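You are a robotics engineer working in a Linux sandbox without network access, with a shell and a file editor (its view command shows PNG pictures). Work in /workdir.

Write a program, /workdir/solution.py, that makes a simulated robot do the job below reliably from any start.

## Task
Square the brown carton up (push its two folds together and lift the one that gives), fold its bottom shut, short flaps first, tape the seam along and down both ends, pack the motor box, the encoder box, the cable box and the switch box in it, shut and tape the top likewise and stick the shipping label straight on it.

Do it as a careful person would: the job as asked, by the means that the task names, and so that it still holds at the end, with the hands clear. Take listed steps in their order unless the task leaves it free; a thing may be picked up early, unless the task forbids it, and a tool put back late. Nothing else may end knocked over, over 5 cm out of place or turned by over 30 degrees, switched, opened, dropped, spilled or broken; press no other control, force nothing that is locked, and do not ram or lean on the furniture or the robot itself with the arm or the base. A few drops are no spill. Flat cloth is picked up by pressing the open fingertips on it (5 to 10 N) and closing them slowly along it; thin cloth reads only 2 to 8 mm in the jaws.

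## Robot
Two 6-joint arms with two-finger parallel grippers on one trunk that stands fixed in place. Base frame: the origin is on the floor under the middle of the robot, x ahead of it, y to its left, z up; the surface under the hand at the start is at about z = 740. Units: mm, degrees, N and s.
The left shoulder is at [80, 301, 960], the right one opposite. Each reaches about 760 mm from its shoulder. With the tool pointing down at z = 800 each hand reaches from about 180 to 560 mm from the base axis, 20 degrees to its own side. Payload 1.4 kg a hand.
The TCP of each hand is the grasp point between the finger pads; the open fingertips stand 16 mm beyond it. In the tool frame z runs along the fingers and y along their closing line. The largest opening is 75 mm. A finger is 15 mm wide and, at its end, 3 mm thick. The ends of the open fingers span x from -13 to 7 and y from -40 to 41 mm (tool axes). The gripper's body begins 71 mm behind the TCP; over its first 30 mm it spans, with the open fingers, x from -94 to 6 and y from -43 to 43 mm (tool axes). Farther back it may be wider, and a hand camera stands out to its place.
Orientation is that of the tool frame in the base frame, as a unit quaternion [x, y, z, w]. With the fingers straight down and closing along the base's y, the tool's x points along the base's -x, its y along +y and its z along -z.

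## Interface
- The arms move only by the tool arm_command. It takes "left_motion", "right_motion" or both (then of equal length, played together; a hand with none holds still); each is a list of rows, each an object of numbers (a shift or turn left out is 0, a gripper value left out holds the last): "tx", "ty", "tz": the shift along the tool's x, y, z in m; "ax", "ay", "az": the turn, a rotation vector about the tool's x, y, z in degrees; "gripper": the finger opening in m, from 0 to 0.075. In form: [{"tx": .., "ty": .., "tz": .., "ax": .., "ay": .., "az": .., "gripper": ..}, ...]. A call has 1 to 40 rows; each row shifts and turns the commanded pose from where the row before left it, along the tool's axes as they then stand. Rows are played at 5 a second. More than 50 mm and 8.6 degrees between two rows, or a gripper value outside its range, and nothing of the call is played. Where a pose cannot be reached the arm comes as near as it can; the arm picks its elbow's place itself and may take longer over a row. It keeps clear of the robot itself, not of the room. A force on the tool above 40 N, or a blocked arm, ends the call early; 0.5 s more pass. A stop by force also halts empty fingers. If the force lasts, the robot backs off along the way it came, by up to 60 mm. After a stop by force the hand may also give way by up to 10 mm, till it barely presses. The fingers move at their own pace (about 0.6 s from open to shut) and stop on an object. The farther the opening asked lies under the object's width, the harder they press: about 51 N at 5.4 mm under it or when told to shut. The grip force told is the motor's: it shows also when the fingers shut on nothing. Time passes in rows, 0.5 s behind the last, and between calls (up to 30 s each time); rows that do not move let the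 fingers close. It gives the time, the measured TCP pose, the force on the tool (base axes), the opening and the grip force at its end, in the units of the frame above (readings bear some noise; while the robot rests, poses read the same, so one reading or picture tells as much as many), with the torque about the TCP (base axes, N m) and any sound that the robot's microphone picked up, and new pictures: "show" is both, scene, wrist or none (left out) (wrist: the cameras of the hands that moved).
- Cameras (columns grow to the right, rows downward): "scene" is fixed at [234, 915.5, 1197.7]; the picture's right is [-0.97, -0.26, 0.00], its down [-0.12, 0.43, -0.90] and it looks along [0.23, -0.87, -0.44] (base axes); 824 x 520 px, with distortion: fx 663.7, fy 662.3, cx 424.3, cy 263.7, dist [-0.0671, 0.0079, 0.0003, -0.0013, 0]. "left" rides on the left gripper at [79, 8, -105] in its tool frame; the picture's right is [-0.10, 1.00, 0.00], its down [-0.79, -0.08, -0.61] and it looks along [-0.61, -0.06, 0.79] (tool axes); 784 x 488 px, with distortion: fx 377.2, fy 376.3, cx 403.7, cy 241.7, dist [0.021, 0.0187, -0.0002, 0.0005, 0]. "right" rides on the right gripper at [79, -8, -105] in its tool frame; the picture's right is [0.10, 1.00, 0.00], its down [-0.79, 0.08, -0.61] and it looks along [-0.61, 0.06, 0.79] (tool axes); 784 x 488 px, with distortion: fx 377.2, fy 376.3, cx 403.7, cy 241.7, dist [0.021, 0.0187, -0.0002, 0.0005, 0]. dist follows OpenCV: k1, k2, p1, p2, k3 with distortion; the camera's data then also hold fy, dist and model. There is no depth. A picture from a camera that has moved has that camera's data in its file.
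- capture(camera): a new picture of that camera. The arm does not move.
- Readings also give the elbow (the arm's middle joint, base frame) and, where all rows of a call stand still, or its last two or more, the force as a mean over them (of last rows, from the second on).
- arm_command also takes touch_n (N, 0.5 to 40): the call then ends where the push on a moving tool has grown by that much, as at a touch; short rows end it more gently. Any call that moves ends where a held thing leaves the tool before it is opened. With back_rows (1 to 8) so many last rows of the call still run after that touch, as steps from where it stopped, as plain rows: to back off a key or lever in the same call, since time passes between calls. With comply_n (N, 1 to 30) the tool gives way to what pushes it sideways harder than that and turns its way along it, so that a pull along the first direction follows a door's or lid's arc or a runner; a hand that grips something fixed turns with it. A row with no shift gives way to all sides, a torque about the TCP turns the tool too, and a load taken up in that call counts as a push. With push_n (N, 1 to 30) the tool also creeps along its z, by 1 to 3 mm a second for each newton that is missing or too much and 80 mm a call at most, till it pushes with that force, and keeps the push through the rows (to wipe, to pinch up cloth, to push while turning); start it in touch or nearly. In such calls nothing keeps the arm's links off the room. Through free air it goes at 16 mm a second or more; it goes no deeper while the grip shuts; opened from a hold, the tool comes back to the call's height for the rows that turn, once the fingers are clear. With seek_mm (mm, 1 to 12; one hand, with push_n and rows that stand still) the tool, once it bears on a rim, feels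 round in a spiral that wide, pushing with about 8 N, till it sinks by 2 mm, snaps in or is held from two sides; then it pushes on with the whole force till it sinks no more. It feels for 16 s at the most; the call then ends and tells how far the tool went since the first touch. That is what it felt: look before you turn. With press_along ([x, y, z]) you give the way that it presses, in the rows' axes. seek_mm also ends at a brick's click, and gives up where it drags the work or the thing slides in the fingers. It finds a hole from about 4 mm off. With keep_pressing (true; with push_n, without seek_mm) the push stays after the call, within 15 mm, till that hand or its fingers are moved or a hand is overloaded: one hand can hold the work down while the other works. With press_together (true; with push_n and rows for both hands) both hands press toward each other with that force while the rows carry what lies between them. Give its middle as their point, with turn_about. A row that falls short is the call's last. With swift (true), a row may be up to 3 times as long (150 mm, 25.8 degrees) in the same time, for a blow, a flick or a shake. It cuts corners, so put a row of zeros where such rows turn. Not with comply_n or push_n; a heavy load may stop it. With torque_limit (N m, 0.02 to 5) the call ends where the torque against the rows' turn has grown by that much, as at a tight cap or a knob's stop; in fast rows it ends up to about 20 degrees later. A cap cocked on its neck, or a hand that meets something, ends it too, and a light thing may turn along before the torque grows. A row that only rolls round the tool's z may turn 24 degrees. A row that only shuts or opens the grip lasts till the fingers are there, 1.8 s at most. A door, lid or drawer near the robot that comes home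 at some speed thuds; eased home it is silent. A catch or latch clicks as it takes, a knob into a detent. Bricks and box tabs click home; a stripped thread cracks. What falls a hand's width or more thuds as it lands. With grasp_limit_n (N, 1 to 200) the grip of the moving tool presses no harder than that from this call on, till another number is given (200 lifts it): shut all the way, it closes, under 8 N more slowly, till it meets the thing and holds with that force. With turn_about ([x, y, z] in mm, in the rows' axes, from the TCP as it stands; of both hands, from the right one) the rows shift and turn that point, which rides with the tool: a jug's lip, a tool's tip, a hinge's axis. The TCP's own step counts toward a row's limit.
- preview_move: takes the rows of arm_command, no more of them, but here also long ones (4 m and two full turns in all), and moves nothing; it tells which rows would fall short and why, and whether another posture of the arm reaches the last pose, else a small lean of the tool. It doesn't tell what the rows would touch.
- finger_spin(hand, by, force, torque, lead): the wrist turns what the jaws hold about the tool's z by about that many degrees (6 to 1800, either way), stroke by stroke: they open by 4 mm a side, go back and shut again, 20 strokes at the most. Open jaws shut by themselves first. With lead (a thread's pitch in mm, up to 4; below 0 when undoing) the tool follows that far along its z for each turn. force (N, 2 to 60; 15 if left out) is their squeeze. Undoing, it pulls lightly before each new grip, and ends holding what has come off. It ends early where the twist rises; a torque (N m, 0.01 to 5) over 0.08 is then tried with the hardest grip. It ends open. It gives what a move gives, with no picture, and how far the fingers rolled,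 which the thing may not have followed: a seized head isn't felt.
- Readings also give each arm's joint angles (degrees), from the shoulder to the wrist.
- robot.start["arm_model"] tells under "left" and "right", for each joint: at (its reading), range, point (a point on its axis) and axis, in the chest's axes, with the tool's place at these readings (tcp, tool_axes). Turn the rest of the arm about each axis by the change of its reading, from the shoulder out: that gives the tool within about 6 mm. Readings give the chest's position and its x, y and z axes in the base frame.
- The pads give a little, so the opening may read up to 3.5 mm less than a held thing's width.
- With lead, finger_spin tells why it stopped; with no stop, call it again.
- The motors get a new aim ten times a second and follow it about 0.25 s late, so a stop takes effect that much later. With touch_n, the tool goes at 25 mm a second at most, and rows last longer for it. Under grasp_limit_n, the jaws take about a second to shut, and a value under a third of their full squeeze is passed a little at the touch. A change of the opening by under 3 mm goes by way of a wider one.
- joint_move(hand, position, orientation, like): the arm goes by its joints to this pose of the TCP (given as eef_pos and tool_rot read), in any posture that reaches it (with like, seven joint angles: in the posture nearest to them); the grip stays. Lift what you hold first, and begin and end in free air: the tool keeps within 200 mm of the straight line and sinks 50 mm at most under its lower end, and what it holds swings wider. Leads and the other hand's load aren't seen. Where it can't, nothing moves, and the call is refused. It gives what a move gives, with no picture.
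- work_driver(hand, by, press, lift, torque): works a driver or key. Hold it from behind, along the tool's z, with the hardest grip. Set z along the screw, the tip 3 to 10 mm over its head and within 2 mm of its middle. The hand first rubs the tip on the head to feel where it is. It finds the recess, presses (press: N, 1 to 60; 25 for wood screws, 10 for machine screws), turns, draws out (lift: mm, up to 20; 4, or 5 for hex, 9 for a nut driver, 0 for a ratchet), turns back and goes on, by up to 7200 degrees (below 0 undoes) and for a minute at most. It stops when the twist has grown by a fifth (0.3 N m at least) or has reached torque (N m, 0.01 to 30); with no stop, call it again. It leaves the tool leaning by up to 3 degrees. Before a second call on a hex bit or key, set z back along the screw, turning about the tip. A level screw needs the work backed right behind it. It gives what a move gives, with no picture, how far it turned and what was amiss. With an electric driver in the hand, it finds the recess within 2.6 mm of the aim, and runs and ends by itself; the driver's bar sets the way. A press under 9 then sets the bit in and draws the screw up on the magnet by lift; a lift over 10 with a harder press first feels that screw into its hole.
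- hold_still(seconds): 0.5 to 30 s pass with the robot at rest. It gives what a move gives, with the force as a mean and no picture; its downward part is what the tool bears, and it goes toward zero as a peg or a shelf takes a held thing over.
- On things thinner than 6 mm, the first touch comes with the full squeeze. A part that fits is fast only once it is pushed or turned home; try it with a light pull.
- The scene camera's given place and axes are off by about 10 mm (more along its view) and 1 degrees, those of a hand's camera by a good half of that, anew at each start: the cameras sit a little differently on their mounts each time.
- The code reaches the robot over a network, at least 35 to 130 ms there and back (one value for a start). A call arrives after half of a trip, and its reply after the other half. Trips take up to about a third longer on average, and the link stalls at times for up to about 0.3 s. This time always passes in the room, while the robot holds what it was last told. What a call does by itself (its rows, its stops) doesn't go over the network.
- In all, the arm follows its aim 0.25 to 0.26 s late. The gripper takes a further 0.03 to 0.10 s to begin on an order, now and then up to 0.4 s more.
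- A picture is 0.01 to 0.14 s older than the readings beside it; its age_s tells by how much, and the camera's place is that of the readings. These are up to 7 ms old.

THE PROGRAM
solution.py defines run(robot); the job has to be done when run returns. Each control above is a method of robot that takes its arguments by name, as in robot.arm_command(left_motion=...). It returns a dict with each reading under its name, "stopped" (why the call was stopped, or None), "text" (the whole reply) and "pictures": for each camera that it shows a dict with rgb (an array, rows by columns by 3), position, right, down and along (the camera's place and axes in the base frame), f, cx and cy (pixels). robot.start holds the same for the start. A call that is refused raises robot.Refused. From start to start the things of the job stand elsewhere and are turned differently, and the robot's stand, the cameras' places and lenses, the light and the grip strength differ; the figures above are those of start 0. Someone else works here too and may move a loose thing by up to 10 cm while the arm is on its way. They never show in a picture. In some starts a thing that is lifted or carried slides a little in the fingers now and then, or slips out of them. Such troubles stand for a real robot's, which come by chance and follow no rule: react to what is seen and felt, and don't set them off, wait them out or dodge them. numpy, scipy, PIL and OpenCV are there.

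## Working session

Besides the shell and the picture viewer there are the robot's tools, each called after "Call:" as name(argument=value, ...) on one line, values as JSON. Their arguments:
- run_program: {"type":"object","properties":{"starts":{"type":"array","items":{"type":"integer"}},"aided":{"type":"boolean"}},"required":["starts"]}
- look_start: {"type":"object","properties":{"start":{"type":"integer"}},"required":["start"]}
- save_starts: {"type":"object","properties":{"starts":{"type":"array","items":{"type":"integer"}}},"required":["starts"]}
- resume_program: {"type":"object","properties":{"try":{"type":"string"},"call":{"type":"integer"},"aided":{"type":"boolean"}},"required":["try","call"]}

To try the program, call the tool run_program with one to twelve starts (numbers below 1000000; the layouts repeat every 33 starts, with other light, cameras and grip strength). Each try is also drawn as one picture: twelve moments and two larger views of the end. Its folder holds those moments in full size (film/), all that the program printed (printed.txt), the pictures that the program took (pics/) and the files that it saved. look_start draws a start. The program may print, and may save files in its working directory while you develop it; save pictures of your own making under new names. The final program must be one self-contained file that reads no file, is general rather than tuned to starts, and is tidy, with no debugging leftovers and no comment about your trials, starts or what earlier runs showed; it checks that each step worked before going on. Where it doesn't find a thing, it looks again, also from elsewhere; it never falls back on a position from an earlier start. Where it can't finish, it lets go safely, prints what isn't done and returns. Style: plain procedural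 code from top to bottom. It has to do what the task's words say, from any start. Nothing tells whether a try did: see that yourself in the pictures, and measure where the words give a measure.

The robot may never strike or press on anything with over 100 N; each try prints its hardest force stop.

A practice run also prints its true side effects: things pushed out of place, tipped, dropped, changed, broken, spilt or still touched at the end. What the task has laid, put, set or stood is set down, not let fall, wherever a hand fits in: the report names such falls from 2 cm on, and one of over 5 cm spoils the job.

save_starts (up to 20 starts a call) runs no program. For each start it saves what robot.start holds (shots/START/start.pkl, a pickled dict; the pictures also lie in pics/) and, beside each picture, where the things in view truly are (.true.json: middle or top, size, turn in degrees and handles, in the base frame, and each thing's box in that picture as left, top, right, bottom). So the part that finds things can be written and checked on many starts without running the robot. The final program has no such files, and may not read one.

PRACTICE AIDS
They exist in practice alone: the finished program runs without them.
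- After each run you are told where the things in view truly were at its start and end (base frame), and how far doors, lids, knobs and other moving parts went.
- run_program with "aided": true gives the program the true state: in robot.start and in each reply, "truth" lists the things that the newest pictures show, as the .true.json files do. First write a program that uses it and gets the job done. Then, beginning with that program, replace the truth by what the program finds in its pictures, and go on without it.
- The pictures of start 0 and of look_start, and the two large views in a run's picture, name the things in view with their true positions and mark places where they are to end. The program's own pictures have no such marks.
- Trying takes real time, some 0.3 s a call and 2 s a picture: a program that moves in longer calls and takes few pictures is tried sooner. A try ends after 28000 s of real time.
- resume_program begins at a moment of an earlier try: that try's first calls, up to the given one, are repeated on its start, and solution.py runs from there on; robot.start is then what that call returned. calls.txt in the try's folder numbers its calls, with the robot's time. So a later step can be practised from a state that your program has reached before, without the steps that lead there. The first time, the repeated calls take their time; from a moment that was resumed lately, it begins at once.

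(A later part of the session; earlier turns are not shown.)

Call:
run_program(starts=[49,35,39,60,36,50,52,62,57,58,45,43], aided=true)

```text
start 49: the program ran to its end; ended at 246 s after 163 calls; force stops 0; side effects: none; picture: runs/102_start49/film.png
truly, at the start (base frame, mm): brown carton middle [426.0, 119.0, 742.0], turned -84.0 degrees; motor box middle [394.0, 357.0, 760.0], turned 22.0 degrees; brown carton inside top [381.0, 114.0, 828.0], turned -84.0 degrees; encoder box middle [650.0, 477.0, 757.0], turned 119.0 degrees; cable box middle [638.0, 320.0, 754.0], turned -173.0 degrees; switch box middle [751.0, 454.0, 755.0], turned -69.0 degrees; shipping label middle [661.0, -305.0, 815.0], turned -95.0 degrees; brown carton back bottom flap middle [349.0, -60.0, 752.0], turned to 0.0 degrees (shut 90.0, open 0.0); brown carton right bottom flap middle [357.0, -94.0, 745.0], turned to -0.0 degrees (shut 90.0, open 0.0); brown carton front bottom flap middle [332.0, 109.0, 742.0], turned to 0.0 degrees (shut 90.0, open 0.0); brown carton back wall middle [443.0, -50.0, 752.0], turned to 178.0 degrees (shut 90.0, open 0.0); brown carton right wall middle [446.0, -85.0, 745.0], turned to 2.0 degrees (shut 90.0, open 0.0); brown carton left bottom flap middle [333.0, 145.0, 749.0], turned to 0.0 degrees (shut 90.0, open 0.0); blue shorts middle [76.0, 693.0, 766.0], its own corners (two of the hem, then the upper outer ends) [[126.0, 678.0, 741.0], [44.0, 648.0, 741.0], [33.0, 705.0, 761.0], [41.0, 724.0, 741.0]], the middle of its top edge [-6.0, 673.0, 759.0], 28% lying open; tennis ball middle [437.0, 510.0, 777.0], turned -83.0 degrees; brown carton left wall middle [422.0, 154.0, 749.0], turned to 2.0 degrees (shut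 90.0, open 0.0)
truly, at the end (base frame, mm): brown carton middle [330.0, 40.0, 876.0], turned -77.0 degrees; motor box middle [394.0, 357.0, 760.0], turned 22.0 degrees; shipping label middle [661.0, -305.0, 815.0], turned -95.0 degrees; brown carton left bottom flap middle [386.0, 134.0, 966.0], turned to 1.5 degrees (shut 90.0, open 0.0); brown carton left wall middle [387.0, 135.0, 876.0], turned to 60.3 degrees (shut 90.0, open 0.0); brown carton right bottom flap middle [439.0, -102.0, 966.0], turned to 0.0 degrees (shut 90.0, open 0.0); brown carton front bottom flap middle [330.0, 41.0, 970.0], turned to 1.0 degrees (shut 90.0, open 0.0); brown carton right wall middle [439.0, -102.0, 876.0], turned to 60.3 degrees (shut 90.0, open 0.0); red tape gun middle [444.0, -401.0, 769.0], turned 53.0 degrees; brown carton left top flap middle [387.0, 135.0, 787.0], turned to 0.0 degrees (shut 90.0, open 0.0); tennis ball middle [437.0, 510.0, 777.0], turned -83.0 degrees; brown carton right top flap middle [439.0, -102.0, 787.0], turned to 0.1 degrees (shut 90.0, open 0.0); white dish middle [437.0, 510.0, 751.0], turned -83.0 degrees; brown carton front top flap middle [330.0, 41.0, 783.0], turned to 0.3 degrees (shut 90.0, open 0.0); brown carton back bottom flap middle [496.0, -7.0, 970.0], turned to 0.0 degrees (shut 90.0, open 0.0); brown carton back wall middle [496.0, -7.0, 876.0], turned to 119.7 degrees (shut 90.0, open 0.0)
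truly, parts that move: brown carton back bottom flap turns from 90 (shut) to 0 (open) degrees: 0 at the start, 0 to 0 on the way, 0 at the end; brown carton right bottom flap turns from 90 (shut) to 0 (open) degrees: -0 at the start, -0 to -0 on the way, 0 at the end; brown carton front bottom flap turns from 90 (shut) to 0 (open) degrees: 0 at the start, 0 to 1.1 on the way, 1 at the end; brown carton back wall turns from 90 (shut) to 0 (open) degrees: 178 at the start, 45 to 178 on the way, 119.7 at the end; brown carton right wall turns from 90 (shut) to 0 (open) degrees: 2 at the start, 2 to 135 on the way, 60.3 at the end; brown carton left bottom flap turns from 90 (shut) to 0 (open) degrees: 0 at the start, 0 to 2.8 on the way, 1.5 at the end; brown carton left wall turns from 90 (shut) to 0 (open) degrees: 2 at the start, 2 to 135 on the way, 60.3 at the end; brown carton left top flap turns from 90 (shut) to 0 (open) degrees: 0 at the start, 0 to 0 on the way, 0 at the end
Trouble: the carton is not open at the bottom.
Trouble: the carton is not open at the bottom or a tube.
Trouble: the carton is not open at the bottom or a tube.
Trouble: the carton is not open at the bottom or a tube.
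Not done: turning its bottom up; folding the short bottom flaps; shutting and taping the bottom; sliding the carton back; turning it on its side; turning it upright; packing the motor box; packing the encoder box; packing the cable box; packing the switch box; folding the short top flaps; shutting and taping the top; putting the tape gun back; sliding the carton back; taking the label; laying it on the carton; pressing it down; clearing the hands.

start 35: the program ran to its end; ended at 824 s after 371 calls; force stops 0; side effects: none; picture: runs/102_start35/film.png
truly, at the start (base frame, mm): brown carton middle [448.0, 121.0, 742.0], turned -105.0 degrees; motor box middle [361.0, 415.0, 760.0], turned -143.0 degrees; brown carton inside top [405.0, 132.0, 828.0], turned -105.0 degrees; encoder box middle [488.0, 348.0, 757.0], turned -172.0 degrees; cable box middle [537.0, 467.0, 754.0], turned 48.0 degrees; switch box middle [664.0, 4.0, 755.0], turned 120.0 degrees; shipping label middle [697.0, -267.0, 815.0], turned -120.0 degrees; brown carton back bottom flap middle [314.0, -20.0, 752.0], turned to 0.0 degrees (shut 90.0, open 0.0); brown carton right bottom flap middle [309.0, -55.0, 745.0], turned to -0.0 degrees (shut 90.0, open 0.0); brown carton back wall middle [405.0, -44.0, 752.0], turned to 178.0 degrees (shut 90.0, open 0.0); brown carton front bottom flap middle [357.0, 144.0, 742.0], turned to 0.0 degrees (shut 90.0, open 0.0); brown carton left bottom flap middle [370.0, 177.0, 749.0], turned to 0.0 degrees (shut 90.0, open 0.0); brown carton back top flap middle [496.0, -67.0, 752.0], turned to 0.0 degrees (shut 90.0, open 0.0); tennis ball middle [371.0, 565.0, 777.0], turned -117.0 degrees; brown carton left wall middle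 [457.0, 155.0, 749.0], turned to 2.0 degrees (shut 90.0, open 0.0); white dish middle [371.0, 565.0, 751.0], turned -117.0 degrees
truly, at the end (base frame, mm): brown carton middle [496.0, 26.0, 792.0], turned -91.0 degrees; shipping label middle [363.0, 23.0, 845.0], turned -2.0 degrees; brown carton left top flap middle [412.0, 103.0, 838.0], turned to 90.9 degrees (shut 90.0, open 0.0); brown carton left wall middle [412.0, 147.0, 792.0], turned to 87.8 degrees (shut 90.0, open 0.0); red tape gun middle [450.0, -299.0, 769.0], turned 8.0 degrees; brown carton right wall middle [406.0, -97.0, 792.0], turned to 87.8 degrees (shut 90.0, open 0.0); brown carton right top flap middle [405.0, -54.0, 839.0], turned to 89.9 degrees (shut 90.0, open 0.0); tennis ball middle [371.0, 565.0, 777.0], turned -117.0 degrees; brown carton back top flap middle [365.0, 23.0, 843.0], turned to 90.0 degrees (shut 90.0, open 0.0); white dish middle [371.0, 565.0, 751.0], turned -117.0 degrees; brown carton left bottom flap middle [412.0, 103.0, 745.0], turned to 89.7 degrees (shut 90.0, open 0.0); brown carton back wall middle [322.0, 24.0, 792.0], turned to 92.2 degrees (shut 90.0, open 0.0); brown carton front top flap middle [452.0, 27.0, 843.0], turned to 90.1 degrees (shut 90.0, open 0.0); brown carton back bottom flap middle [365.0, 23.0, 742.0], turned to 90.0 degrees (shut 90.0, open 0.0)
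truly, parts that move: brown carton back bottom flap turns from 90 (shut) to 0 (open) degrees: 0 at the start, -1.1 to 90.3 on the way, 90 at the end; brown carton right bottom flap turns from 90 (shut) to 0 (open) degrees: -0 at the start, -0 to 151.7 on the way, 89.8 at the end; brown carton back wall turns from 90 (shut) to 0 (open) degrees: 178 at the start, 45 to 178 on the way, 92.2 at the end; brown carton front bottom flap turns from 90 (shut) to 0 (open) degrees: 0 at the start, -1.5 to 90.4 on the way, 90 at the end; brown carton left bottom flap turns from 90 (shut) to 0 (open) degrees: 0 at the start, 0 to 156.6 on the way, 89.7 at the end; brown carton back top flap turns from 90 (shut) to 0 (open) degrees: 0 at the start, -1.5 to 90.5 on the way, 90 at the end; brown carton left wall turns from 90 (shut) to 0 (open) degrees: 2 at the start, 2 to 135 on the way, 87.8 at the end; brown carton right wall turns from 90 (shut) to 0 (open) degrees: 2 at the start, 2 to 135 on the way, 87.8 at the end
The carton is packed, taped and labelled.

start 39: the program ran to its end; ended at 279 s after 181 calls; force stops 0; side effects: none; picture: runs/102_start39/film.png
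truly, at the start (base frame, mm): brown carton middle [500.0, 53.0, 742.0], turned -94.0 degrees; motor box middle [495.0, 327.0, 760.0], turned -90.0 degrees; brown carton inside top [455.0, 57.0, 828.0], turned -94.0 degrees; encoder box middle [765.0, 400.0, 757.0], turned 33.0 degrees; cable box middle [651.0, 413.0, 754.0], turned -29.0 degrees; switch box middle [602.0, 273.0, 755.0], turned 14.0 degrees; shipping label middle [795.0, -330.0, 815.0], turned -52.0 degrees; brown carton back bottom flap middle [393.0, -109.0, 752.0], turned to 0.0 degrees (shut 90.0, open 0.0); brown carton right bottom flap middle [395.0, -144.0, 745.0], turned to -0.0 degrees (shut 90.0, open 0.0); brown carton front bottom flap middle [406.0, 61.0, 742.0], turned to 0.0 degrees (shut 90.0, open 0.0); brown carton left bottom flap middle [413.0, 95.0, 749.0], turned to 0.0 degrees (shut 90.0, open 0.0); brown carton back wall middle [487.0, -116.0, 752.0], turned to 178.0 degrees (shut 90.0, open 0.0); brown carton left wall middle [502.0, 89.0, 749.0], turned to 2.0 degrees (shut 90.0, open 0.0); brown carton back top flap middle [580.0, -123.0, 752.0], turned to 0.0 degrees (shut 90.0, open 0.0); tennis ball middle [494.0, 485.0, 777.0], turned -101.0 degrees; brown carton front top flap middle [593.0, 46.0, 742.0], turned to 0.0 degrees (shut 90.0, open 0.0)
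truly, at the end (base frame, mm): brown carton middle [333.0, 33.0, 876.0], turned -22.0 degrees; motor box middle [403.0, 348.0, 760.0], turned -179.0 degrees; brown carton inside top [365.0, 114.0, 921.0], turned -22.0 degrees; encoder box middle [765.0, 400.0, 757.0], turned 33.0 degrees; cable box middle [651.0, 413.0, 754.0], turned -29.0 degrees; switch box middle [602.0, 273.0, 755.0], turned 14.0 degrees; shipping label middle [795.0, -330.0, 815.0], turned -52.0 degrees; brown carton left bottom flap middle [302.0, 109.0, 966.0], turned to 1.2 degrees (shut 90.0, open 0.0); brown carton left wall middle [302.0, 110.0, 876.0], turned to 41.3 degrees (shut 90.0, open 0.0); brown carton front bottom flap middle [333.0, 33.0, 970.0], turned to -0.4 degrees (shut 90.0, open 0.0); brown carton back bottom flap middle [495.0, 93.0, 970.0], turned to 0.8 degrees (shut 90.0, open 0.0); brown carton left top flap middle [302.0, 110.0, 787.0], turned to 0.1 degrees (shut 90.0, open 0.0); brown carton back wall middle [495.0, 94.0, 876.0], turned to 138.7 degrees (shut 90.0, open 0.0); tennis ball middle [494.0, 485.0, 777.0], turned -101.0 degrees; red tape gun middle [548.0, -370.0, 769.0], turned 54.0 degrees; brown carton front top flap middle [333.0, 33.0, 783.0], turned to -0.3 degrees (shut 90.0, open 0.0)
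truly, parts that move: brown carton back bottom flap turns from 90 (shut) to 0 (open) degrees: 0 at the start, -5.5 to 0.8 on the way, 0.8 at the end; brown carton right bottom flap turns from 90 (shut) to 0 (open) degrees: -0 at the start, -0 to 4.3 on the way, 1.1 at the end; brown carton front bottom flap turns from 90 (shut) to 0 (open) degrees: 0 at the start, -3.2 to 0.1 on the way, -0.4 at the end; brown carton left bottom flap turns from 90 (shut) to 0 (open) degrees: 0 at the start, 0 to 3.7 on the way, 1.2 at the end; brown carton back wall turns from 90 (shut) to 0 (open) degrees: 178 at the start, 45 to 178 on the way, 138.7 at the end; brown carton left wall turns from 90 (shut) to 0 (open) degrees: 2 at the start, 2 to 135 on the way, 41.3 at the end; brown carton back top flap turns from 90 (shut) to 0 (open) degrees: 0 at the start, -1.4 to 1.2 on the way, -0.6 at the end; brown carton front top flap turns from 90 (shut) to 0 (open) degrees: 0 at the start, -0.3 to 0.1 on the way, -0.3 at the end
Trouble: the carton is not half shut at the bottom.
Trouble: the carton is not half shut at the bottom.
Trouble: the carton is not half shut at the bottom.
Trouble: the carton is not half shut at the bottom.
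Not done: folding the short bottom flaps; shutting and taping the bottom; sliding the carton back; turning it on its side; turning it upright; packing the motor box; packing the encoder box; packing the cable box; packing the switch box; folding the short top flaps; shutting and taping the top; putting the tape gun back; sliding the carton back; taking the label; laying it on the carton; pressing it down; clearing the hands.

start 60: the program ran to its end; ended at 335 s after 213 calls; force stops 0; side effects: none; picture: runs/102_start60/film.png
truly, at the start (base frame, mm): brown carton middle [345.0, 28.0, 742.0], turned -86.0 degrees; motor box middle [329.0, 257.0, 760.0], turned -110.0 degrees; brown carton inside top [300.0, 25.0, 828.0], turned -86.0 degrees; encoder box middle [633.0, 169.0, 757.0], turned 126.0 degrees; cable box middle [520.0, 209.0, 754.0], turned -126.0 degrees; switch box middle [624.0, -67.0, 755.0], turned 21.0 degrees; shipping label middle [638.0, -390.0, 815.0], turned -111.0 degrees; brown carton back wall middle [357.0, -141.0, 752.0], turned to 178.0 degrees (shut 90.0, open 0.0); brown carton back bottom flap middle [264.0, -148.0, 752.0], turned to 0.0 degrees (shut 90.0, open 0.0); brown carton back top flap middle [451.0, -135.0, 752.0], turned to 0.0 degrees (shut 90.0, open 0.0); brown carton front bottom flap middle [251.0, 21.0, 742.0], turned to 0.0 degrees (shut 90.0, open 0.0); brown carton left wall middle [342.0, 63.0, 749.0], turned to 2.0 degrees (shut 90.0, open 0.0); brown carton left bottom flap middle [252.0, 57.0, 749.0], turned to 0.0 degrees (shut 90.0, open 0.0); brown carton left top flap middle [432.0, 70.0, 749.0], turned to 0.0 degrees (shut 90.0, open 0.0); brown carton front top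 flap middle [438.0, 35.0, 742.0], turned to 0.0 degrees (shut 90.0, open 0.0); tennis ball middle [326.0, 464.0, 777.0], turned -92.0 degrees
truly, at the end (base frame, mm): brown carton middle [364.0, -98.0, 876.0], turned -44.0 degrees; motor box middle [403.0, 346.0, 760.0], turned 180.0 degrees; encoder box middle [504.0, 393.0, 757.0], turned 118.0 degrees; cable box middle [327.0, 246.0, 754.0], turned 91.0 degrees; switch box middle [529.0, 270.0, 755.0], turned -91.0 degrees; shipping label middle [638.0, -390.0, 815.0], turned -111.0 degrees; brown carton front bottom flap middle [365.0, -98.0, 970.0], turned to 0.7 degrees (shut 90.0, open 0.0); tennis ball middle [326.0, 464.0, 777.0], turned -92.0 degrees; brown carton right bottom flap middle [533.0, -157.0, 966.0], turned to 1.3 degrees (shut 90.0, open 0.0); red tape gun middle [424.0, -413.0, 769.0], turned 54.0 degrees; white dish middle [326.0, 464.0, 751.0], turned -92.0 degrees; brown carton left bottom flap middle [361.0, 13.0, 966.0], turned to 1.4 degrees (shut 90.0, open 0.0); brown carton right wall middle [533.0, -158.0, 876.0], turned to 61.4 degrees (shut 90.0, open 0.0); brown carton front top flap middle [364.0, -98.0, 783.0], turned to 0.2 degrees (shut 90.0, open 0.0); brown carton left wall middle [361.0, 14.0, 876.0], turned to 61.4 degrees (shut 90.0, open 0.0); brown carton back bottom flap middle [529.0, -46.0, 970.0], turned to 0.0 degrees (shut 90.0, open 0.0)
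truly, parts that move: brown carton back wall turns from 90 (shut) to 0 (open) degrees: 178 at the start, 45 to 178 on the way, 118.6 at the end; brown carton back bottom flap turns from 90 (shut) to 0 (open) degrees: 0 at the start, 0 to 0 on the way, 0 at the end; brown carton back top flap turns from 90 (shut) to 0 (open) degrees: 0 at the start, 0 to 1.2 on the way, 1 at the end; brown carton front bottom flap turns from 90 (shut) to 0 (open) degrees: 0 at the start, 0 to 0.7 on the way, 0.7 at the end; brown carton left wall turns from 90 (shut) to 0 (open) degrees: 2 at the start, 2 to 135 on the way, 61.4 at the end; brown carton left bottom flap turns from 90 (shut) to 0 (open) degrees: 0 at the start, 0 to 1.5 on the way, 1.4 at the end; brown carton left top flap turns from 90 (shut) to 0 (open) degrees: 0 at the start, 0 to 0 on the way, 0 at the end; brown carton front top flap turns from 90 (shut) to 0 (open) degrees: 0 at the start, 0 to 0.2 on the way, 0.2 at the end
Trouble: the hands have no hold of the carton.
Trouble: the hands have no hold of the carton.
Trouble: the hands have no hold of the carton.
Trouble: the hands have no hold of the carton.
Trouble: the hands have no hold of the carton.
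Not done: folding the short bottom flaps; shutting and taping the bottom; sliding the carton back; turning it on its side; turning it upright; packing the motor box; packing the encoder box; packing the cable box; packing the switch box; folding the short top flaps; shutting and taping the top; putting the tape gun back; sliding the carton back; taking the label; laying it on the carton; pressing it down; clearing the hands.

start 36: the program ran to its end; ended at 218 s after 149 calls; force stops 0; side effects: none; picture: runs/102_start36/film.png
truly, at the start (base frame, mm): brown carton middle [245.0, 65.0, 742.0], turned -68.0 degrees; motor box middle [420.0, 379.0, 760.0], turned 95.0 degrees; brown carton inside top [204.0, 48.0, 828.0], turned -68.0 degrees; encoder box middle [419.0, 265.0, 757.0], turned -25.0 degrees; cable box middle [520.0, 133.0, 754.0], turned -61.0 degrees; switch box middle [588.0, 311.0, 755.0], turned -163.0 degrees; shipping label middle [641.0, -358.0, 815.0], turned -79.0 degrees; brown carton back wall middle [310.0, -92.0, 752.0], turned to 178.0 degrees (shut 90.0, open 0.0); brown carton back bottom flap middle [223.0, -127.0, 752.0], turned to 0.0 degrees (shut 90.0, open 0.0); tennis ball middle [244.0, 375.0, 777.0], turned -72.0 degrees; brown carton back top flap middle [397.0, -56.0, 752.0], turned to 0.0 degrees (shut 90.0, open 0.0); brown carton left top flap middle [315.0, 132.0, 749.0], turned to 0.0 degrees (shut 90.0, open 0.0); white dish middle [244.0, 375.0, 751.0], turned -72.0 degrees; brown carton front bottom flap middle [158.0, 30.0, 742.0], turned to 0.0 degrees (shut 90.0, open 0.0); brown carton left wall middle [232.0, 98.0, 749.0], turned to 2.0 degrees (shut 90.0, open 0.0); brown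 carton left bottom flap middle [149.0, 64.0, 749.0], turned to 0.0 degrees (shut 90.0, open 0.0)
truly, at the end (base frame, mm): motor box middle [420.0, 379.0, 760.0], turned 95.0 degrees; brown carton inside top [204.0, 49.0, 828.0], turned -68.0 degrees; encoder box middle [503.0, 396.0, 757.0], turned -90.0 degrees; cable box middle [406.0, 498.0, 754.0], turned 1.0 degrees; switch box middle [588.0, 311.0, 755.0], turned -163.0 degrees; shipping label middle [641.0, -358.0, 815.0], turned -79.0 degrees; tennis ball middle [244.0, 375.0, 777.0], turned -72.0 degrees; red tape gun middle [383.0, -409.0, 769.0], turned 55.0 degrees; white dish middle [244.0, 375.0, 751.0], turned -72.0 degrees; brown carton left top flap middle [316.0, 132.0, 749.0], turned to 0.0 degrees (shut 90.0, open 0.0); brown carton back bottom flap middle [222.0, -127.0, 752.0], turned to 0.0 degrees (shut 90.0, open 0.0); brown carton right wall middle [322.0, -125.0, 745.0], turned to 2.0 degrees (shut 90.0, open 0.0); brown carton left wall middle [233.0, 98.0, 749.0], turned to 2.0 degrees (shut 90.0, open 0.0); brown carton back wall middle [309.0, -92.0, 752.0], turned to 178.0 degrees (shut 90.0, open 0.0); brown carton front top flap middle [333.0, 100.0, 742.0], turned to 0.0 degrees (shut 90.0, open 0.0); brown carton right top flap middle [406.0, -91.0, 745.0], turned to -0.0 degrees (shut 90.0, open 0.0)
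truly, parts that move: brown carton back wall turns from 90 (shut) to 0 (open) degrees: 178 at the start, 178 to 178 on the way, 178 at the end; brown carton back bottom flap turns from 90 (shut) to 0 (open) degrees: 0 at the start, 0 to 0 on the way, 0 at the end; brown carton back top flap turns from 90 (shut) to 0 (open) degrees: 0 at the start, 0 to 0 on the way, 0 at the end; brown carton left top flap turns from 90 (shut) to 0 (open) degrees: 0 at the start, 0 to 0 on the way, 0 at the end; brown carton front bottom flap turns from 90 (shut) to 0 (open) degrees: 0 at the start, 0 to 0 on the way, 0 at the end; brown carton left wall turns from 90 (shut) to 0 (open) degrees: 2 at the start, 2 to 2 on the way, 2 at the end; brown carton left bottom flap turns from 90 (shut) to 0 (open) degrees: 0 at the start, 0 to 0 on the way, 0 at the end; brown carton front top flap turns from 90 (shut) to 0 (open) degrees: 0 at the start, 0 to 0 on the way, 0 at the end
Trouble: an arm could not go where it was sent.
Trouble: an arm could not go where it was sent.
Trouble: an arm could not go where it was sent.
Trouble: an arm could not go where it was sent.
Not done: squaring the carton; turning its bottom up; folding the short bottom flaps; shutting and taping the bottom; sliding the carton back; turning it on its side; turning it upright; packing the motor box; packing the encoder box; packing the cable box; packing the switch box; folding the short top flaps; shutting and taping the top; putting the tape gun back; sliding the carton back; taking the label; laying it on the carton; pressing it down; clearing the hands.

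start 50: the program ran to its end; ended at 948 s after 468 calls; force stops 0; side effects: none; picture: runs/102_start50/film.png
truly, at the start (base frame, mm): brown carton middle [270.0, 43.0, 742.0], turned -78.0 degrees; motor box middle [288.0, 220.0, 760.0], turned 5.0 degrees; brown carton inside top [226.0, 34.0, 828.0], turned -78.0 degrees; encoder box middle [421.0, 315.0, 757.0], turned -60.0 degrees; cable box middle [481.0, 41.0, 754.0], turned -8.0 degrees; switch box middle [537.0, 201.0, 755.0], turned 78.0 degrees; shipping label middle [546.0, -374.0, 815.0], turned -71.0 degrees; brown carton back wall middle [304.0, -124.0, 752.0], turned to 178.0 degrees (shut 90.0, open 0.0); brown carton back top flap middle [396.0, -105.0, 752.0], turned to 0.0 degrees (shut 90.0, open 0.0); brown carton back bottom flap middle [212.0, -143.0, 752.0], turned to 0.0 degrees (shut 90.0, open 0.0); brown carton front top flap middle [362.0, 62.0, 742.0], turned to 0.0 degrees (shut 90.0, open 0.0); brown carton left wall middle [263.0, 77.0, 749.0], turned to 2.0 degrees (shut 90.0, open 0.0); brown carton left top flap middle [351.0, 95.0, 749.0], turned to 0.0 degrees (shut 90.0, open 0.0); brown carton front bottom flap middle [178.0, 24.0, 742.0], turned to 0.0 degrees (shut 90.0, open 0.0); brown carton left bottom flap middle [175.0, 59.0, 749.0], turned to 0.0 degrees (shut 90.0, open 0.0); tennis ball middle [279.0, 375.0, 777.0], turned -99.0 degrees
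truly, at the end (base frame, mm): brown carton middle [491.0, 24.0, 792.0], turned -92.0 degrees; shipping label middle [362.0, 21.0, 845.0], turned -2.0 degrees; tennis ball middle [279.0, 375.0, 777.0], turned -99.0 degrees; red tape gun middle [307.0, -405.0, 769.0], turned 18.0 degrees; white dish middle [279.0, 375.0, 751.0], turned -99.0 degrees; brown carton left top flap middle [408.0, 102.0, 839.0], turned to 89.9 degrees (shut 90.0, open 0.0); brown carton left wall middle [408.0, 145.0, 792.0], turned to 87.7 degrees (shut 90.0, open 0.0); brown carton right wall middle [401.0, -99.0, 792.0], turned to 87.7 degrees (shut 90.0, open 0.0); brown carton right top flap middle [400.0, -55.0, 839.0], turned to 89.9 degrees (shut 90.0, open 0.0); brown carton back top flap middle [361.0, 21.0, 843.0], turned to 90.1 degrees (shut 90.0, open 0.0); brown carton left bottom flap middle [408.0, 102.0, 745.0], turned to 89.7 degrees (shut 90.0, open 0.0); label feeder middle [571.0, -366.0, 777.0], turned -71.0 degrees; brown carton back wall middle [318.0, 23.0, 792.0], turned to 92.3 degrees (shut 90.0, open 0.0); brown carton front top flap middle [448.0, 25.0, 843.0], turned to 90.1 degrees (shut 90.0, open 0.0)
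truly, parts that move: brown carton back wall turns from 90 (shut) to 0 (open) degrees: 178 at the start, 45 to 178 on the way, 92.3 at the end; brown carton back top flap turns from 90 (shut) to 0 (open) degrees: 0 at the start, -1.8 to 90.4 on the way, 90.1 at the end; brown carton back bottom flap turns from 90 (shut) to 0 (open) degrees: 0 at the start, -1.4 to 90.3 on the way, 90 at the end; brown carton front top flap turns from 90 (shut) to 0 (open) degrees: 0 at the start, -1.5 to 90.3 on the way, 90.1 at the end; brown carton left wall turns from 90 (shut) to 0 (open) degrees: 2 at the start, 2 to 135 on the way, 87.7 at the end; brown carton left top flap turns from 90 (shut) to 0 (open) degrees: 0 at the start, 0 to 149.9 on the way, 89.9 at the end; brown carton front bottom flap turns from 90 (shut) to 0 (open) degrees: 0 at the start, -1.4 to 90.3 on the way, 90 at the end; brown carton left bottom flap turns from 90 (shut) to 0 (open) degrees: 0 at the start, 0 to 154.3 on the way, 89.7 at the end
Trouble: a move was stopped: stopped in row 1 (left hand): the held thing left the tool; the commanded pose is now the measured one.
Trouble: the fingers missed the cable box.
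The carton is packed, taped and labelled.

start 52: the program ran to its end; ended at 832 s after 445 calls; force stops 1, the hardest at 40 N; side effects: none; picture: runs/102_start52/film.png
truly, at the start (base frame, mm): brown carton middle [358.0, 5.0, 742.0], turned -90.0 degrees; motor box middle [221.0, 200.0, 760.0], turned -45.0 degrees; brown carton inside top [313.0, 5.0, 828.0], turned -90.0 degrees; encoder box middle [467.0, 249.0, 757.0], turned 100.0 degrees; cable box middle [523.0, 363.0, 754.0], turned -163.0 degrees; switch box middle [254.0, 326.0, 755.0], turned -60.0 degrees; shipping label middle [628.0, -349.0, 815.0], turned -78.0 degrees; brown carton front bottom flap middle [264.0, 5.0, 742.0], turned to 0.0 degrees (shut 90.0, open 0.0); brown carton left bottom flap middle [268.0, 41.0, 749.0], turned to 0.0 degrees (shut 90.0, open 0.0); brown carton left wall middle [358.0, 40.0, 749.0], turned to 2.0 degrees (shut 90.0, open 0.0); brown carton back bottom flap middle [264.0, -164.0, 752.0], turned to 0.0 degrees (shut 90.0, open 0.0); brown carton back wall middle [357.0, -165.0, 752.0], turned to 178.0 degrees (shut 90.0, open 0.0); brown carton right bottom flap middle [267.0, -200.0, 745.0], turned to -0.0 degrees (shut 90.0, open 0.0); brown carton right wall middle [357.0, -200.0, 745.0], turned to 2.0 degrees (shut 90.0, open 0.0); brown carton front top flap middle [452.0, 5.0, 742.0], turned to 0.0 degrees (shut 90.0, open 0.0); brown carton left top flap middle [448.0, 40.0, 749.0], turned to 0.0 degrees (shut 90.0, open 0.0)
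truly, at the end (base frame, mm): brown carton middle [479.0, 24.0, 792.0], turned -92.0 degrees; shipping label middle [629.0, -349.0, 815.0], turned -78.0 degrees; red tape gun middle [359.0, -364.0, 769.0], turned 0.0 degrees; tennis ball middle [293.0, 484.0, 777.0], turned -115.0 degrees; brown carton left top flap middle [396.0, 103.0, 839.0], turned to 90.0 degrees (shut 90.0, open 0.0); brown carton left wall middle [396.0, 146.0, 792.0], turned to 88.0 degrees (shut 90.0, open 0.0); white dish middle [293.0, 484.0, 751.0], turned -115.0 degrees; brown carton right wall middle [388.0, -98.0, 792.0], turned to 88.0 degrees (shut 90.0, open 0.0); brown carton right top flap middle [388.0, -54.0, 839.0], turned to 90.0 degrees (shut 90.0, open 0.0); brown carton back top flap middle [349.0, 23.0, 843.0], turned to 90.1 degrees (shut 90.0, open 0.0); brown carton front top flap middle [436.0, 26.0, 843.0], turned to 90.3 degrees (shut 90.0, open 0.0); brown carton back wall middle [305.0, 24.0, 792.0], turned to 92.0 degrees (shut 90.0, open 0.0); brown carton back bottom flap middle [349.0, 23.0, 742.0], turned to 90.0 degrees (shut 90.0, open 0.0)
truly, parts that move: brown carton front bottom flap turns from 90 (shut) to 0 (open) degrees: 0 at the start, -1.4 to 90.3 on the way, 90 at the end; brown carton left bottom flap turns from 90 (shut) to 0 (open) degrees: 0 at the start, 0 to 152.1 on the way, 89.7 at the end; brown carton left wall turns from 90 (shut) to 0 (open) degrees: 2 at the start, 2 to 135 on the way, 88 at the end; brown carton back bottom flap turns from 90 (shut) to 0 (open) degrees: 0 at the start, -1.5 to 90.3 on the way, 90 at the end; brown carton back wall turns from 90 (shut) to 0 (open) degrees: 178 at the start, 45 to 178 on the way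, 92 at the end; brown carton right bottom flap turns from 90 (shut) to 0 (open) degrees: -0 at the start, -0 to 152.6 on the way, 89.7 at the end; brown carton right wall turns from 90 (shut) to 0 (open) degrees: 2 at the start, 2 to 135 on the way, 88 at the end; brown carton front top flap turns from 90 (shut) to 0 (open) degrees: 0 at the start, -1.5 to 90.3 on the way, 90.3 at the end
Trouble: the fingers missed the cable box.
Trouble: the label is nowhere to be seen.
Trouble: a move was stopped: stopped in row 5 (right hand): the force on the tool passed its limit at 40 N (the readings are from after the stop); the commanded pose is now the measured one.
Trouble: the label is nowhere to be seen.
Trouble: the label is nowhere to be seen.
Not done: taking the label; laying it on the carton; pressing it down; clearing the hands.

start 62: the program ran to its end; ended at 828 s after 389 calls; force stops 0; side effects: none; picture: runs/102_start62/film.png
truly, at the start (base frame, mm): brown carton middle [374.0, -30.0, 742.0], turned -94.0 degrees; motor box middle [341.0, 247.0, 760.0], turned -79.0 degrees; brown carton inside top [329.0, -27.0, 828.0], turned -94.0 degrees; encoder box middle [587.0, 318.0, 757.0], turned 86.0 degrees; cable box middle [454.0, 167.0, 754.0], turned -56.0 degrees; switch box middle [495.0, 345.0, 755.0], turned 76.0 degrees; shipping label middle [561.0, -380.0, 815.0], turned -84.0 degrees; tennis ball middle [314.0, 446.0, 777.0], turned -116.0 degrees; white dish middle [314.0, 446.0, 751.0], turned -116.0 degrees; brown carton back bottom flap middle [269.0, -194.0, 752.0], turned to 0.0 degrees (shut 90.0, open 0.0); brown carton front bottom flap middle [280.0, -24.0, 742.0], turned to 0.0 degrees (shut 90.0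, open 0.0); brown carton left bottom flap middle [286.0, 11.0, 749.0], turned to 0.0 degrees (shut 90.0, open 0.0); brown carton back wall middle [363.0, -200.0, 752.0], turned to 178.0 degrees (shut 90.0, open 0.0); brown carton right bottom flap middle [271.0, -229.0, 745.0], turned to -0.0 degrees (shut 90.0, open 0.0); brown carton left wall middle [376.0, 5.0, 749.0], turned to 2.0 degrees (shut 90.0, open 0.0); brown carton back top flap middle [456.0, -206.0, 752.0], turned to 0.0 degrees (shut 90.0, open 0.0)
truly, at the end (base frame, mm): brown carton middle [493.0, 20.0, 792.0], turned -92.0 degrees; shipping label middle [366.0, 22.0, 845.0], turned 0.0 degrees; tennis ball middle [314.0, 446.0, 777.0], turned -116.0 degrees; red tape gun middle [318.0, -414.0, 769.0], turned 10.0 degrees; white dish middle [314.0, 446.0, 751.0], turned -116.0 degrees; brown carton left top flap middle [410.0, 99.0, 839.0], turned to 89.9 degrees (shut 90.0, open 0.0); brown carton left wall middle [411.0, 142.0, 792.0], turned to 88.1 degrees (shut 90.0, open 0.0); brown carton right wall middle [402.0, -101.0, 792.0], turned to 88.1 degrees (shut 90.0, open 0.0); brown carton right top flap middle [402.0, -58.0, 839.0], turned to 89.9 degrees (shut 90.0, open 0.0); brown carton back top flap middle [362.0, 20.0, 843.0], turned to 90.1 degrees (shut 90.0, open 0.0); brown carton left bottom flap middle [410.0, 99.0, 745.0], turned to 89.7 degrees (shut 90.0, open 0.0); brown carton back wall middle [319.0, 21.0, 792.0], turned to 91.9 degrees (shut 90.0, open 0.0); brown carton front top flap middle [450.0, 22.0, 843.0], turned to 90.1 degrees (shut 90.0, open 0.0); label feeder middle [586.0, -378.0, 777.0], turned -84.0 degrees; brown carton back bottom flap middle [362.0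, 20.0, 742.0], turned to 90.0 degrees (shut 90.0, open 0.0)
truly, parts that move: brown carton back bottom flap turns from 90 (shut) to 0 (open) degrees: 0 at the start, -1.2 to 90.4 on the way, 90 at the end; brown carton front bottom flap turns from 90 (shut) to 0 (open) degrees: 0 at the start, -1.5 to 90.4 on the way, 90 at the end; brown carton left bottom flap turns from 90 (shut) to 0 (open) degrees: 0 at the start, 0 to 155.4 on the way, 89.7 at the end; brown carton back wall turns from 90 (shut) to 0 (open) degrees: 178 at the start, 45 to 178 on the way, 91.9 at the end; brown carton right bottom flap turns from 90 (shut) to 0 (open) degrees: -0 at the start, -0 to 151.1 on the way, 89.7 at the end; brown carton left wall turns from 90 (shut) to 0 (open) degrees: 2 at the start, 2 to 135 on the way, 88.1 at the end; brown carton back top flap turns from 90 (shut) to 0 (open) degrees: 0 at the start, -1.6 to 90.4 on the way, 90.1 at the end; brown carton right top flap turns from 90 (shut) to 0 (open) degrees: -0 at the start, -0 to 105.7 on the way, 89.9 at the end
The carton is packed, taped and labelled.

start 57: the program ran to its end; ended at 260 s after 168 calls; force stops 0; side effects: none; picture: runs/102_start57/film.png
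truly, at the start (base frame, mm): brown carton middle [414.0, 161.0, 742.0], turned -119.0 degrees; motor box middle [212.0, 380.0, 760.0], turned -150.0 degrees; brown carton inside top [375.0, 183.0, 828.0], turned -119.0 degrees; encoder box middle [316.0, 383.0, 757.0], turned -84.0 degrees; cable box middle [473.0, 391.0, 754.0], turned -53.0 degrees; switch box middle [585.0, 413.0, 755.0], turned 72.0 degrees; shipping label middle [627.0, -343.0, 815.0], turned -68.0 degrees; brown carton back wall middle [331.0, 13.0, 752.0], turned to 178.0 degrees (shut 90.0, open 0.0); brown carton back bottom flap middle [249.0, 59.0, 752.0], turned to 0.0 degrees (shut 90.0, open 0.0); tennis ball middle [237.0, 509.0, 777.0], turned -81.0 degrees; brown carton back top flap middle [413.0, -33.0, 752.0], turned to 0.0 degrees (shut 90.0, open 0.0); white dish middle [237.0, 509.0, 751.0], turned -81.0 degrees; brown carton left bottom flap middle [352.0, 236.0, 749.0], turned to 0.0 degrees (shut 90.0, open 0.0); brown carton front bottom flap middle [332.0, 207.0, 742.0], turned to 0.0 degrees (shut 90.0, open 0.0); brown carton left wall middle [431.0, 192.0, 749.0], turned to 2.0 degrees (shut 90.0, open 0.0); brown carton front top flap middle [496.0, 115.0, 742.0], turned to 0.0 degrees (shut 90.0, open 0.0)
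truly, at the end (base frame, mm): brown carton middle [337.0, 10.0, 876.0], turned -63.0 degrees; motor box middle [212.0, 380.0, 760.0], turned -150.0 degrees; encoder box middle [316.0, 383.0, 757.0], turned -84.0 degrees; cable box middle [473.0, 391.0, 754.0], turned -53.0 degrees; switch box middle [585.0, 413.0, 755.0], turned 72.0 degrees; shipping label middle [627.0, -343.0, 815.0], turned -68.0 degrees; brown carton left bottom flap middle [370.0, 117.0, 966.0], turned to 1.4 degrees (shut 90.0, open 0.0); brown carton left wall middle [370.0, 118.0, 876.0], turned to 61.5 degrees (shut 90.0, open 0.0); red tape gun middle [402.0, -403.0, 769.0], turned 53.0 degrees; brown carton right bottom flap middle [478.0, -100.0, 966.0], turned to 0.4 degrees (shut 90.0, open 0.0); tennis ball middle [237.0, 509.0, 777.0], turned -81.0 degrees; brown carton front bottom flap middle [337.0, 10.0, 970.0], turned to 0.1 degrees (shut 90.0, open 0.0); brown carton right wall middle [478.0, -101.0, 876.0], turned to 61.5 degrees (shut 90.0, open 0.0); brown carton left top flap middle [370.0, 118.0, 787.0], turned to -0.0 degrees (shut 90.0, open 0.0); white dish middle [237.0, 509.0, 751.0], turned -81.0 degrees; brown carton right top flap middle [478.0, -101.0, 787.0], turned to 0.0 degrees (shut 90.0, open 0.0)
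truly, parts that move: brown carton back wall turns from 90 (shut) to 0 (open) degrees: 178 at the start, 45 to 178 on the way, 118.5 at the end; brown carton back bottom flap turns from 90 (shut) to 0 (open) degrees: 0 at the start, 0 to 0 on the way, 0 at the end; brown carton back top flap turns from 90 (shut) to 0 (open) degrees: 0 at the start, 0 to 0.4 on the way, 0.4 at the end; brown carton left bottom flap turns from 90 (shut) to 0 (open) degrees: 0 at the start, 0 to 3 on the way, 1.4 at the end; brown carton front bottom flap turns from 90 (shut) to 0 (open) degrees: 0 at the start, 0 to 0.1 on the way, 0.1 at the end; brown carton left wall turns from 90 (shut) to 0 (open) degrees: 2 at the start, 2 to 135 on the way, 61.5 at the end; brown carton front top flap turns from 90 (shut) to 0 (open) degrees: 0 at the start, 0 to 0.5 on the way, 0.5 at the end; brown carton left top flap turns from 90 (shut) to 0 (open) degrees: 0 at the start, 0 to 0 on the way, -0 at the end
Trouble: the hands have no hold of the carton.
Trouble: the carton is not open at the bottom.
Trouble: the carton is not open at the bottom.
Trouble: the carton is not open at the bottom.
Not done: folding the short bottom flaps; shutting and taping the bottom; sliding the carton back; turning it on its side; turning it upright; packing the motor box; packing the encoder box; packing the cable box; packing the switch box; folding the short top flaps; shutting and taping the top; putting the tape gun back; sliding the carton back; taking the label; laying it on the carton; pressing it down; clearing the hands.

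start 58: the program ran to its end; ended at 951 s after 453 calls; force stops 0; side effects: none; picture: runs/102_start58/film.png
truly, at the start (base frame, mm): brown carton middle [322.0, 116.0, 742.0], turned -92.0 degrees; motor box middle [238.0, 343.0, 760.0], turned 59.0 degrees; brown carton inside top [277.0, 117.0, 828.0], turned -92.0 degrees; encoder box middle [538.0, 250.0, 757.0], turned 150.0 degrees; cable box middle [634.0, 367.0, 754.0], turned 22.0 degrees; switch box middle [368.0, 314.0, 755.0], turned -167.0 degrees; shipping label middle [641.0, -307.0, 815.0], turned -121.0 degrees; brown carton back wall middle [316.0, -54.0, 752.0], turned to 178.0 degrees (shut 90.0, open 0.0); brown carton back bottom flap middle [223.0, -51.0, 752.0], turned to 0.0 degrees (shut 90.0, open 0.0); brown carton right bottom flap middle [225.0, -86.0, 745.0], turned to -0.0 degrees (shut 90.0, open 0.0); brown carton right wall middle [315.0, -89.0, 745.0], turned to 2.0 degrees (shut 90.0, open 0.0); brown carton back top flap middle [410.0, -57.0, 752.0], turned to 0.0 degrees (shut 90.0, open 0.0); brown carton front bottom flap middle [228.0, 119.0, 742.0], turned to 0.0 degrees (shut 90.0, open 0.0); tennis ball middle [387.0, 462.0, 777.0], turned -114.0 degrees; brown carton right top flap middle [405.0, -92.0, 745.0], turned to -0.0 degrees (shut 90.0, open 0.0); brown carton left bottom flap middle [233.0, 154.0, 749.0], turned to 0.0 degrees (shut 90.0, open 0.0)
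truly, at the end (base frame, mm): brown carton middle [492.0, 23.0, 792.0], turned -91.0 degrees; shipping label middle [363.0, 18.0, 845.0], turned 0.0 degrees; red tape gun middle [340.0, -300.0, 769.0], turned 3.0 degrees; tennis ball middle [387.0, 462.0, 777.0], turned -114.0 degrees; brown carton left top flap middle [408.0, 101.0, 839.0], turned to 89.9 degrees (shut 90.0, open 0.0); brown carton left wall middle [407.0, 144.0, 792.0], turned to 88.2 degrees (shut 90.0, open 0.0); white dish middle [387.0, 462.0, 751.0], turned -114.0 degrees; brown carton right wall middle [403.0, -100.0, 792.0], turned to 88.2 degrees (shut 90.0, open 0.0); brown carton right top flap middle [403.0, -56.0, 839.0], turned to 89.9 degrees (shut 90.0, open 0.0); brown carton back top flap middle [362.0, 20.0, 843.0], turned to 90.0 degrees (shut 90.0, open 0.0); brown carton left bottom flap middle [408.0, 101.0, 745.0], turned to 89.7 degrees (shut 90.0, open 0.0); brown carton back wall middle [319.0, 21.0, 792.0], turned to 91.8 degrees (shut 90.0, open 0.0); brown carton front top flap middle [449.0, 24.0, 843.0], turned to 90.1 degrees (shut 90.0, open 0.0); brown carton back bottom flap middle [362.0, 20.0, 742.0], turned to 90.0 degrees (shut 90.0, open 0.0)
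truly, parts that move: brown carton back wall turns from 90 (shut) to 0 (open) degrees: 178 at the start, 45 to 178 on the way, 91.8 at the end; brown carton back bottom flap turns from 90 (shut) to 0 (open) degrees: 0 at the start, -1.5 to 90.3 on the way, 90 at the end; brown carton right bottom flap turns from 90 (shut) to 0 (open) degrees: -0 at the start, -0 to 150.1 on the way, 89.7 at the end; brown carton right wall turns from 90 (shut) to 0 (open) degrees: 2 at the start, 2 to 135 on the way, 88.2 at the end; brown carton back top flap turns from 90 (shut) to 0 (open) degrees: 0 at the start, -1.5 to 90.5 on the way, 90 at the end; brown carton front bottom flap turns from 90 (shut) to 0 (open) degrees: 0 at the start, -1.5 to 90.4 on the way, 90 at the end; brown carton right top flap turns from 90 (shut) to 0 (open) degrees: -0 at the start, -0 to 105.6 on the way, 89.9 at the end; brown carton left bottom flap turns from 90 (shut) to 0 (open) degrees: 0 at the start, 0 to 153.4 on the way, 89.7 at the end
Trouble: no tape went on the right end.
The carton is packed, taped and labelled.

start 45: the program ran to its end; ended at 312 s after 206 calls; force stops 0; side effects: none; picture: runs/102_start45/film.png
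truly, at the start (base frame, mm): brown carton middle [392.0, 64.0, 742.0], turned -90.0 degrees; motor box middle [233.0, 270.0, 760.0], turned 118.0 degrees; brown carton inside top [347.0, 64.0, 828.0], turned -90.0 degrees; encoder box middle [346.0, 307.0, 757.0], turned -133.0 degrees; cable box middle [630.0, 293.0, 754.0], turned -133.0 degrees; switch box middle [477.0, 247.0, 755.0], turned -26.0 degrees; shipping label middle [593.0, -336.0, 815.0], turned -89.0 degrees; brown carton back bottom flap middle [297.0, -105.0, 752.0], turned to 0.0 degrees (shut 90.0, open 0.0); brown carton front bottom flap middle [298.0, 64.0, 742.0], turned to 0.0 degrees (shut 90.0, open 0.0); brown carton left bottom flap middle [302.0, 100.0, 749.0], turned to 0.0 degrees (shut 90.0, open 0.0); brown carton right bottom flap middle [301.0, -141.0, 745.0], turned to -0.0 degrees (shut 90.0, open 0.0); brown carton back wall middle [391.0, -106.0, 752.0], turned to 178.0 degrees (shut 90.0, open 0.0); brown carton left wall middle [392.0, 99.0, 749.0], turned to 2.0 degrees (shut 90.0, open 0.0); brown carton right wall middle [390.0, -141.0, 745.0], turned to 2.0 degrees (shut 90.0, open 0.0); tennis ball middle [300.0, 465.0, 777.0], turned -67.0 degrees; brown carton back top flap middle [485.0, -107.0, 752.0], turned to 0.0 degrees (shut 90.0, open 0.0)
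truly, at the end (base frame, mm): brown carton middle [316.0, 29.0, 876.0], turned -29.0 degrees; motor box middle [233.0, 270.0, 760.0], turned 118.0 degrees; brown carton inside top [359.0, 104.0, 921.0], turned -29.0 degrees; shipping label middle [593.0, -336.0, 815.0], turned -89.0 degrees; brown carton left bottom flap middle [296.0, 105.0, 966.0], turned to 1.3 degrees (shut 90.0, open 0.0); brown carton left wall middle [296.0, 106.0, 876.0], turned to 39.5 degrees (shut 90.0, open 0.0); red tape gun middle [380.0, -419.0, 769.0], turned 53.0 degrees; brown carton front bottom flap middle [316.0, 28.0, 970.0], turned to -0.7 degrees (shut 90.0, open 0.0); white dish middle [300.0, 465.0, 751.0], turned -67.0 degrees; brown carton left top flap middle [296.0, 106.0, 787.0], turned to 0.0 degrees (shut 90.0, open 0.0); brown carton back bottom flap middle [485.0, 62.0, 970.0], turned to 0.7 degrees (shut 90.0, open 0.0); brown carton back wall middle [485.0, 62.0, 876.0], turned to 140.5 degrees (shut 90.0, open 0.0); brown carton right bottom flap middle [506.0, -15.0, 966.0], turned to 1.2 degrees (shut 90.0, open 0.0); brown carton front top flap middle [316.0, 28.0, 783.0], turned to -0.3 degrees (shut 90.0, open 0.0); brown carton right wall middle [506.0, -15.0, 876.0], turned to 39.5 degrees (shut 90.0, open 0.0); brown carton back top flap middle [486.0, 62.0, 783.0], turned to -0.4 degrees (shut 90.0, open 0.0)
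truly, parts that move: brown carton back bottom flap turns from 90 (shut) to 0 (open) degrees: 0 at the start, -6.6 to 0.7 on the way, 0.7 at the end; brown carton front bottom flap turns from 90 (shut) to 0 (open) degrees: 0 at the start, -3.7 to 0.2 on the way, -0.7 at the end; brown carton left bottom flap turns from 90 (shut) to 0 (open) degrees: 0 at the start, 0 to 4.7 on the way, 1.3 at the end; brown carton right bottom flap turns from 90 (shut) to 0 (open) degrees: -0 at the start, -0 to 3.9 on the way, 1.2 at the end; brown carton back wall turns from 90 (shut) to 0 (open) degrees: 178 at the start, 45 to 178 on the way, 140.5 at the end; brown carton left wall turns from 90 (shut) to 0 (open) degrees: 2 at the start, 2 to 135 on the way, 39.5 at the end; brown carton right wall turns from 90 (shut) to 0 (open) degrees: 2 at the start, 2 to 135 on the way, 39.5 at the end; brown carton back top flap turns from 90 (shut) to 0 (open) degrees: 0 at the start, -1.1 to 0.6 on the way, -0.4 at the end
Trouble: the left hand cannot reach [400. 143. 945.].
Trouble: the left hand cannot reach [401. 185. 923.].
Trouble: the carton is not half shut at the bottom.
Trouble: the carton is not half shut at the bottom.
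Trouble: the carton is not half shut at the bottom.
Trouble: the carton is not half shut at the bottom.
Not done: folding the short bottom flaps; shutting and taping the bottom; sliding the carton back; turning it on its side; turning it upright; packing the motor box; packing the encoder box; packing the cable box; packing the switch box; folding the short top flaps; shutting and taping the top; putting the tape gun back; sliding the carton back; taking the label; laying it on the carton; pressing it down; clearing the hands.

start 43: the program ran to its end; ended at 224 s after 151 calls; force stops 0; side effects: none; picture: runs/102_start43/film.png
truly, at the start (base frame, mm): brown carton middle [375.0, 144.0, 742.0], turned -92.0 degrees; motor box middle [336.0, 328.0, 760.0], turned -4.0 degrees; brown carton inside top [330.0, 145.0, 828.0], turned -92.0 degrees; encoder box middle [614.0, 541.0, 757.0], turned 35.0 degrees; cable box middle [475.0, 400.0, 754.0], turned 12.0 degrees; switch box middle [581.0, 364.0, 755.0], turned 157.0 degrees; shipping label middle [669.0, -229.0, 815.0], turned -118.0 degrees; brown carton back bottom flap middle [276.0, -24.0, 752.0], turned to 0.0 degrees (shut 90.0, open 0.0); brown carton right bottom flap middle [279.0, -59.0, 745.0], turned to -0.0 degrees (shut 90.0, open 0.0); brown carton back wall middle [370.0, -26.0, 752.0], turned to 178.0 degrees (shut 90.0, open 0.0); brown carton front bottom flap middle [281.0, 146.0, 742.0], turned to 0.0 degrees (shut 90.0, open 0.0); brown carton right wall middle [369.0, -62.0, 745.0], turned to 2.0 degrees (shut 90.0, open 0.0); brown carton left bottom flap middle [286.0, 181.0, 749.0], turned to 0.0 degrees (shut 90.0, open 0.0); brown carton left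 wall middle [376.0, 179.0, 749.0], turned to 2.0 degrees (shut 90.0, open 0.0); brown carton back top flap middle [464.0, -29.0, 752.0], turned to 0.0 degrees (shut 90.0, open 0.0); tennis ball middle [438.0, 580.0, 777.0], turned -119.0 degrees
truly, at the end (base frame, mm): brown carton middle [331.0, 43.0, 876.0], turned -77.0 degrees; motor box middle [336.0, 328.0, 760.0], turned -4.0 degrees; shipping label middle [669.0, -229.0, 815.0], turned -118.0 degrees; brown carton left bottom flap middle [387.0, 137.0, 966.0], turned to 1.5 degrees (shut 90.0, open 0.0); brown carton left wall middle [388.0, 138.0, 876.0], turned to 60.2 degrees (shut 90.0, open 0.0); brown carton right bottom flap middle [442.0, -98.0, 966.0], turned to 1.5 degrees (shut 90.0, open 0.0); brown carton front bottom flap middle [332.0, 44.0, 970.0], turned to 0.8 degrees (shut 90.0, open 0.0); red tape gun middle [417.0, -401.0, 769.0], turned 53.0 degrees; brown carton right wall middle [442.0, -99.0, 876.0], turned to 60.2 degrees (shut 90.0, open 0.0); brown carton left top flap middle [388.0, 138.0, 787.0], turned to 0.0 degrees (shut 90.0, open 0.0); brown carton right top flap middle [442.0, -99.0, 787.0], turned to -0.0 degrees (shut 90.0, open 0.0); brown carton front top flap middle [331.0, 43.0, 783.0], turned to 0.1 degrees (shut 90.0, open 0.0); brown carton back bottom flap middle [498.0, -4.0, 970.0], turned to 0.0 degrees (shut 90.0, open 0.0); white dish middle [438.0, 580.0, 751.0], turned -119.0 degrees; brown carton back wall middle [498.0, -4.0, 876.0], turned to 119.8 degrees (shut 90.0, open 0.0)
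truly, parts that move: brown carton back bottom flap turns from 90 (shut) to 0 (open) degrees: 0 at the start, 0 to 0 on the way, 0 at the end; brown carton right bottom flap turns from 90 (shut) to 0 (open) degrees: -0 at the start, -0 to 1.5 on the way, 1.5 at the end; brown carton back wall turns from 90 (shut) to 0 (open) degrees: 178 at the start, 45 to 178 on the way, 119.8 at the end; brown carton front bottom flap turns from 90 (shut) to 0 (open) degrees: 0 at the start, 0 to 0.9 on the way, 0.8 at the end; brown carton right wall turns from 90 (shut) to 0 (open) degrees: 2 at the start, 2 to 135 on the way, 60.2 at the end; brown carton left bottom flap turns from 90 (shut) to 0 (open) degrees: 0 at the start, 0 to 1.8 on the way, 1.5 at the end; brown carton left wall turns from 90 (shut) to 0 (open) degrees: 2 at the start, 2 to 135 on the way, 60.2 at the end; brown carton back top flap turns from 90 (shut) to 0 (open) degrees: 0 at the start, 0 to 0.6 on the way, 0.6 at the end
Trouble: the hands have no hold of the carton.
Trouble: the carton is not a tube or open at the bottom.
Trouble: the carton is not a tube or open at the bottom.
Trouble: the carton is not a tube or open at the bottom.
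Not done: turning its bottom up; folding the short bottom flaps; shutting and taping the bottom; sliding the carton back; turning it on its side; turning it upright; packing the motor box; packing the encoder box; packing the cable box; packing the switch box; folding the short top flaps; shutting and taping the top; putting the tape gun back; sliding the carton back; taking the label; laying it on the carton; pressing it down; clearing the hands.
```

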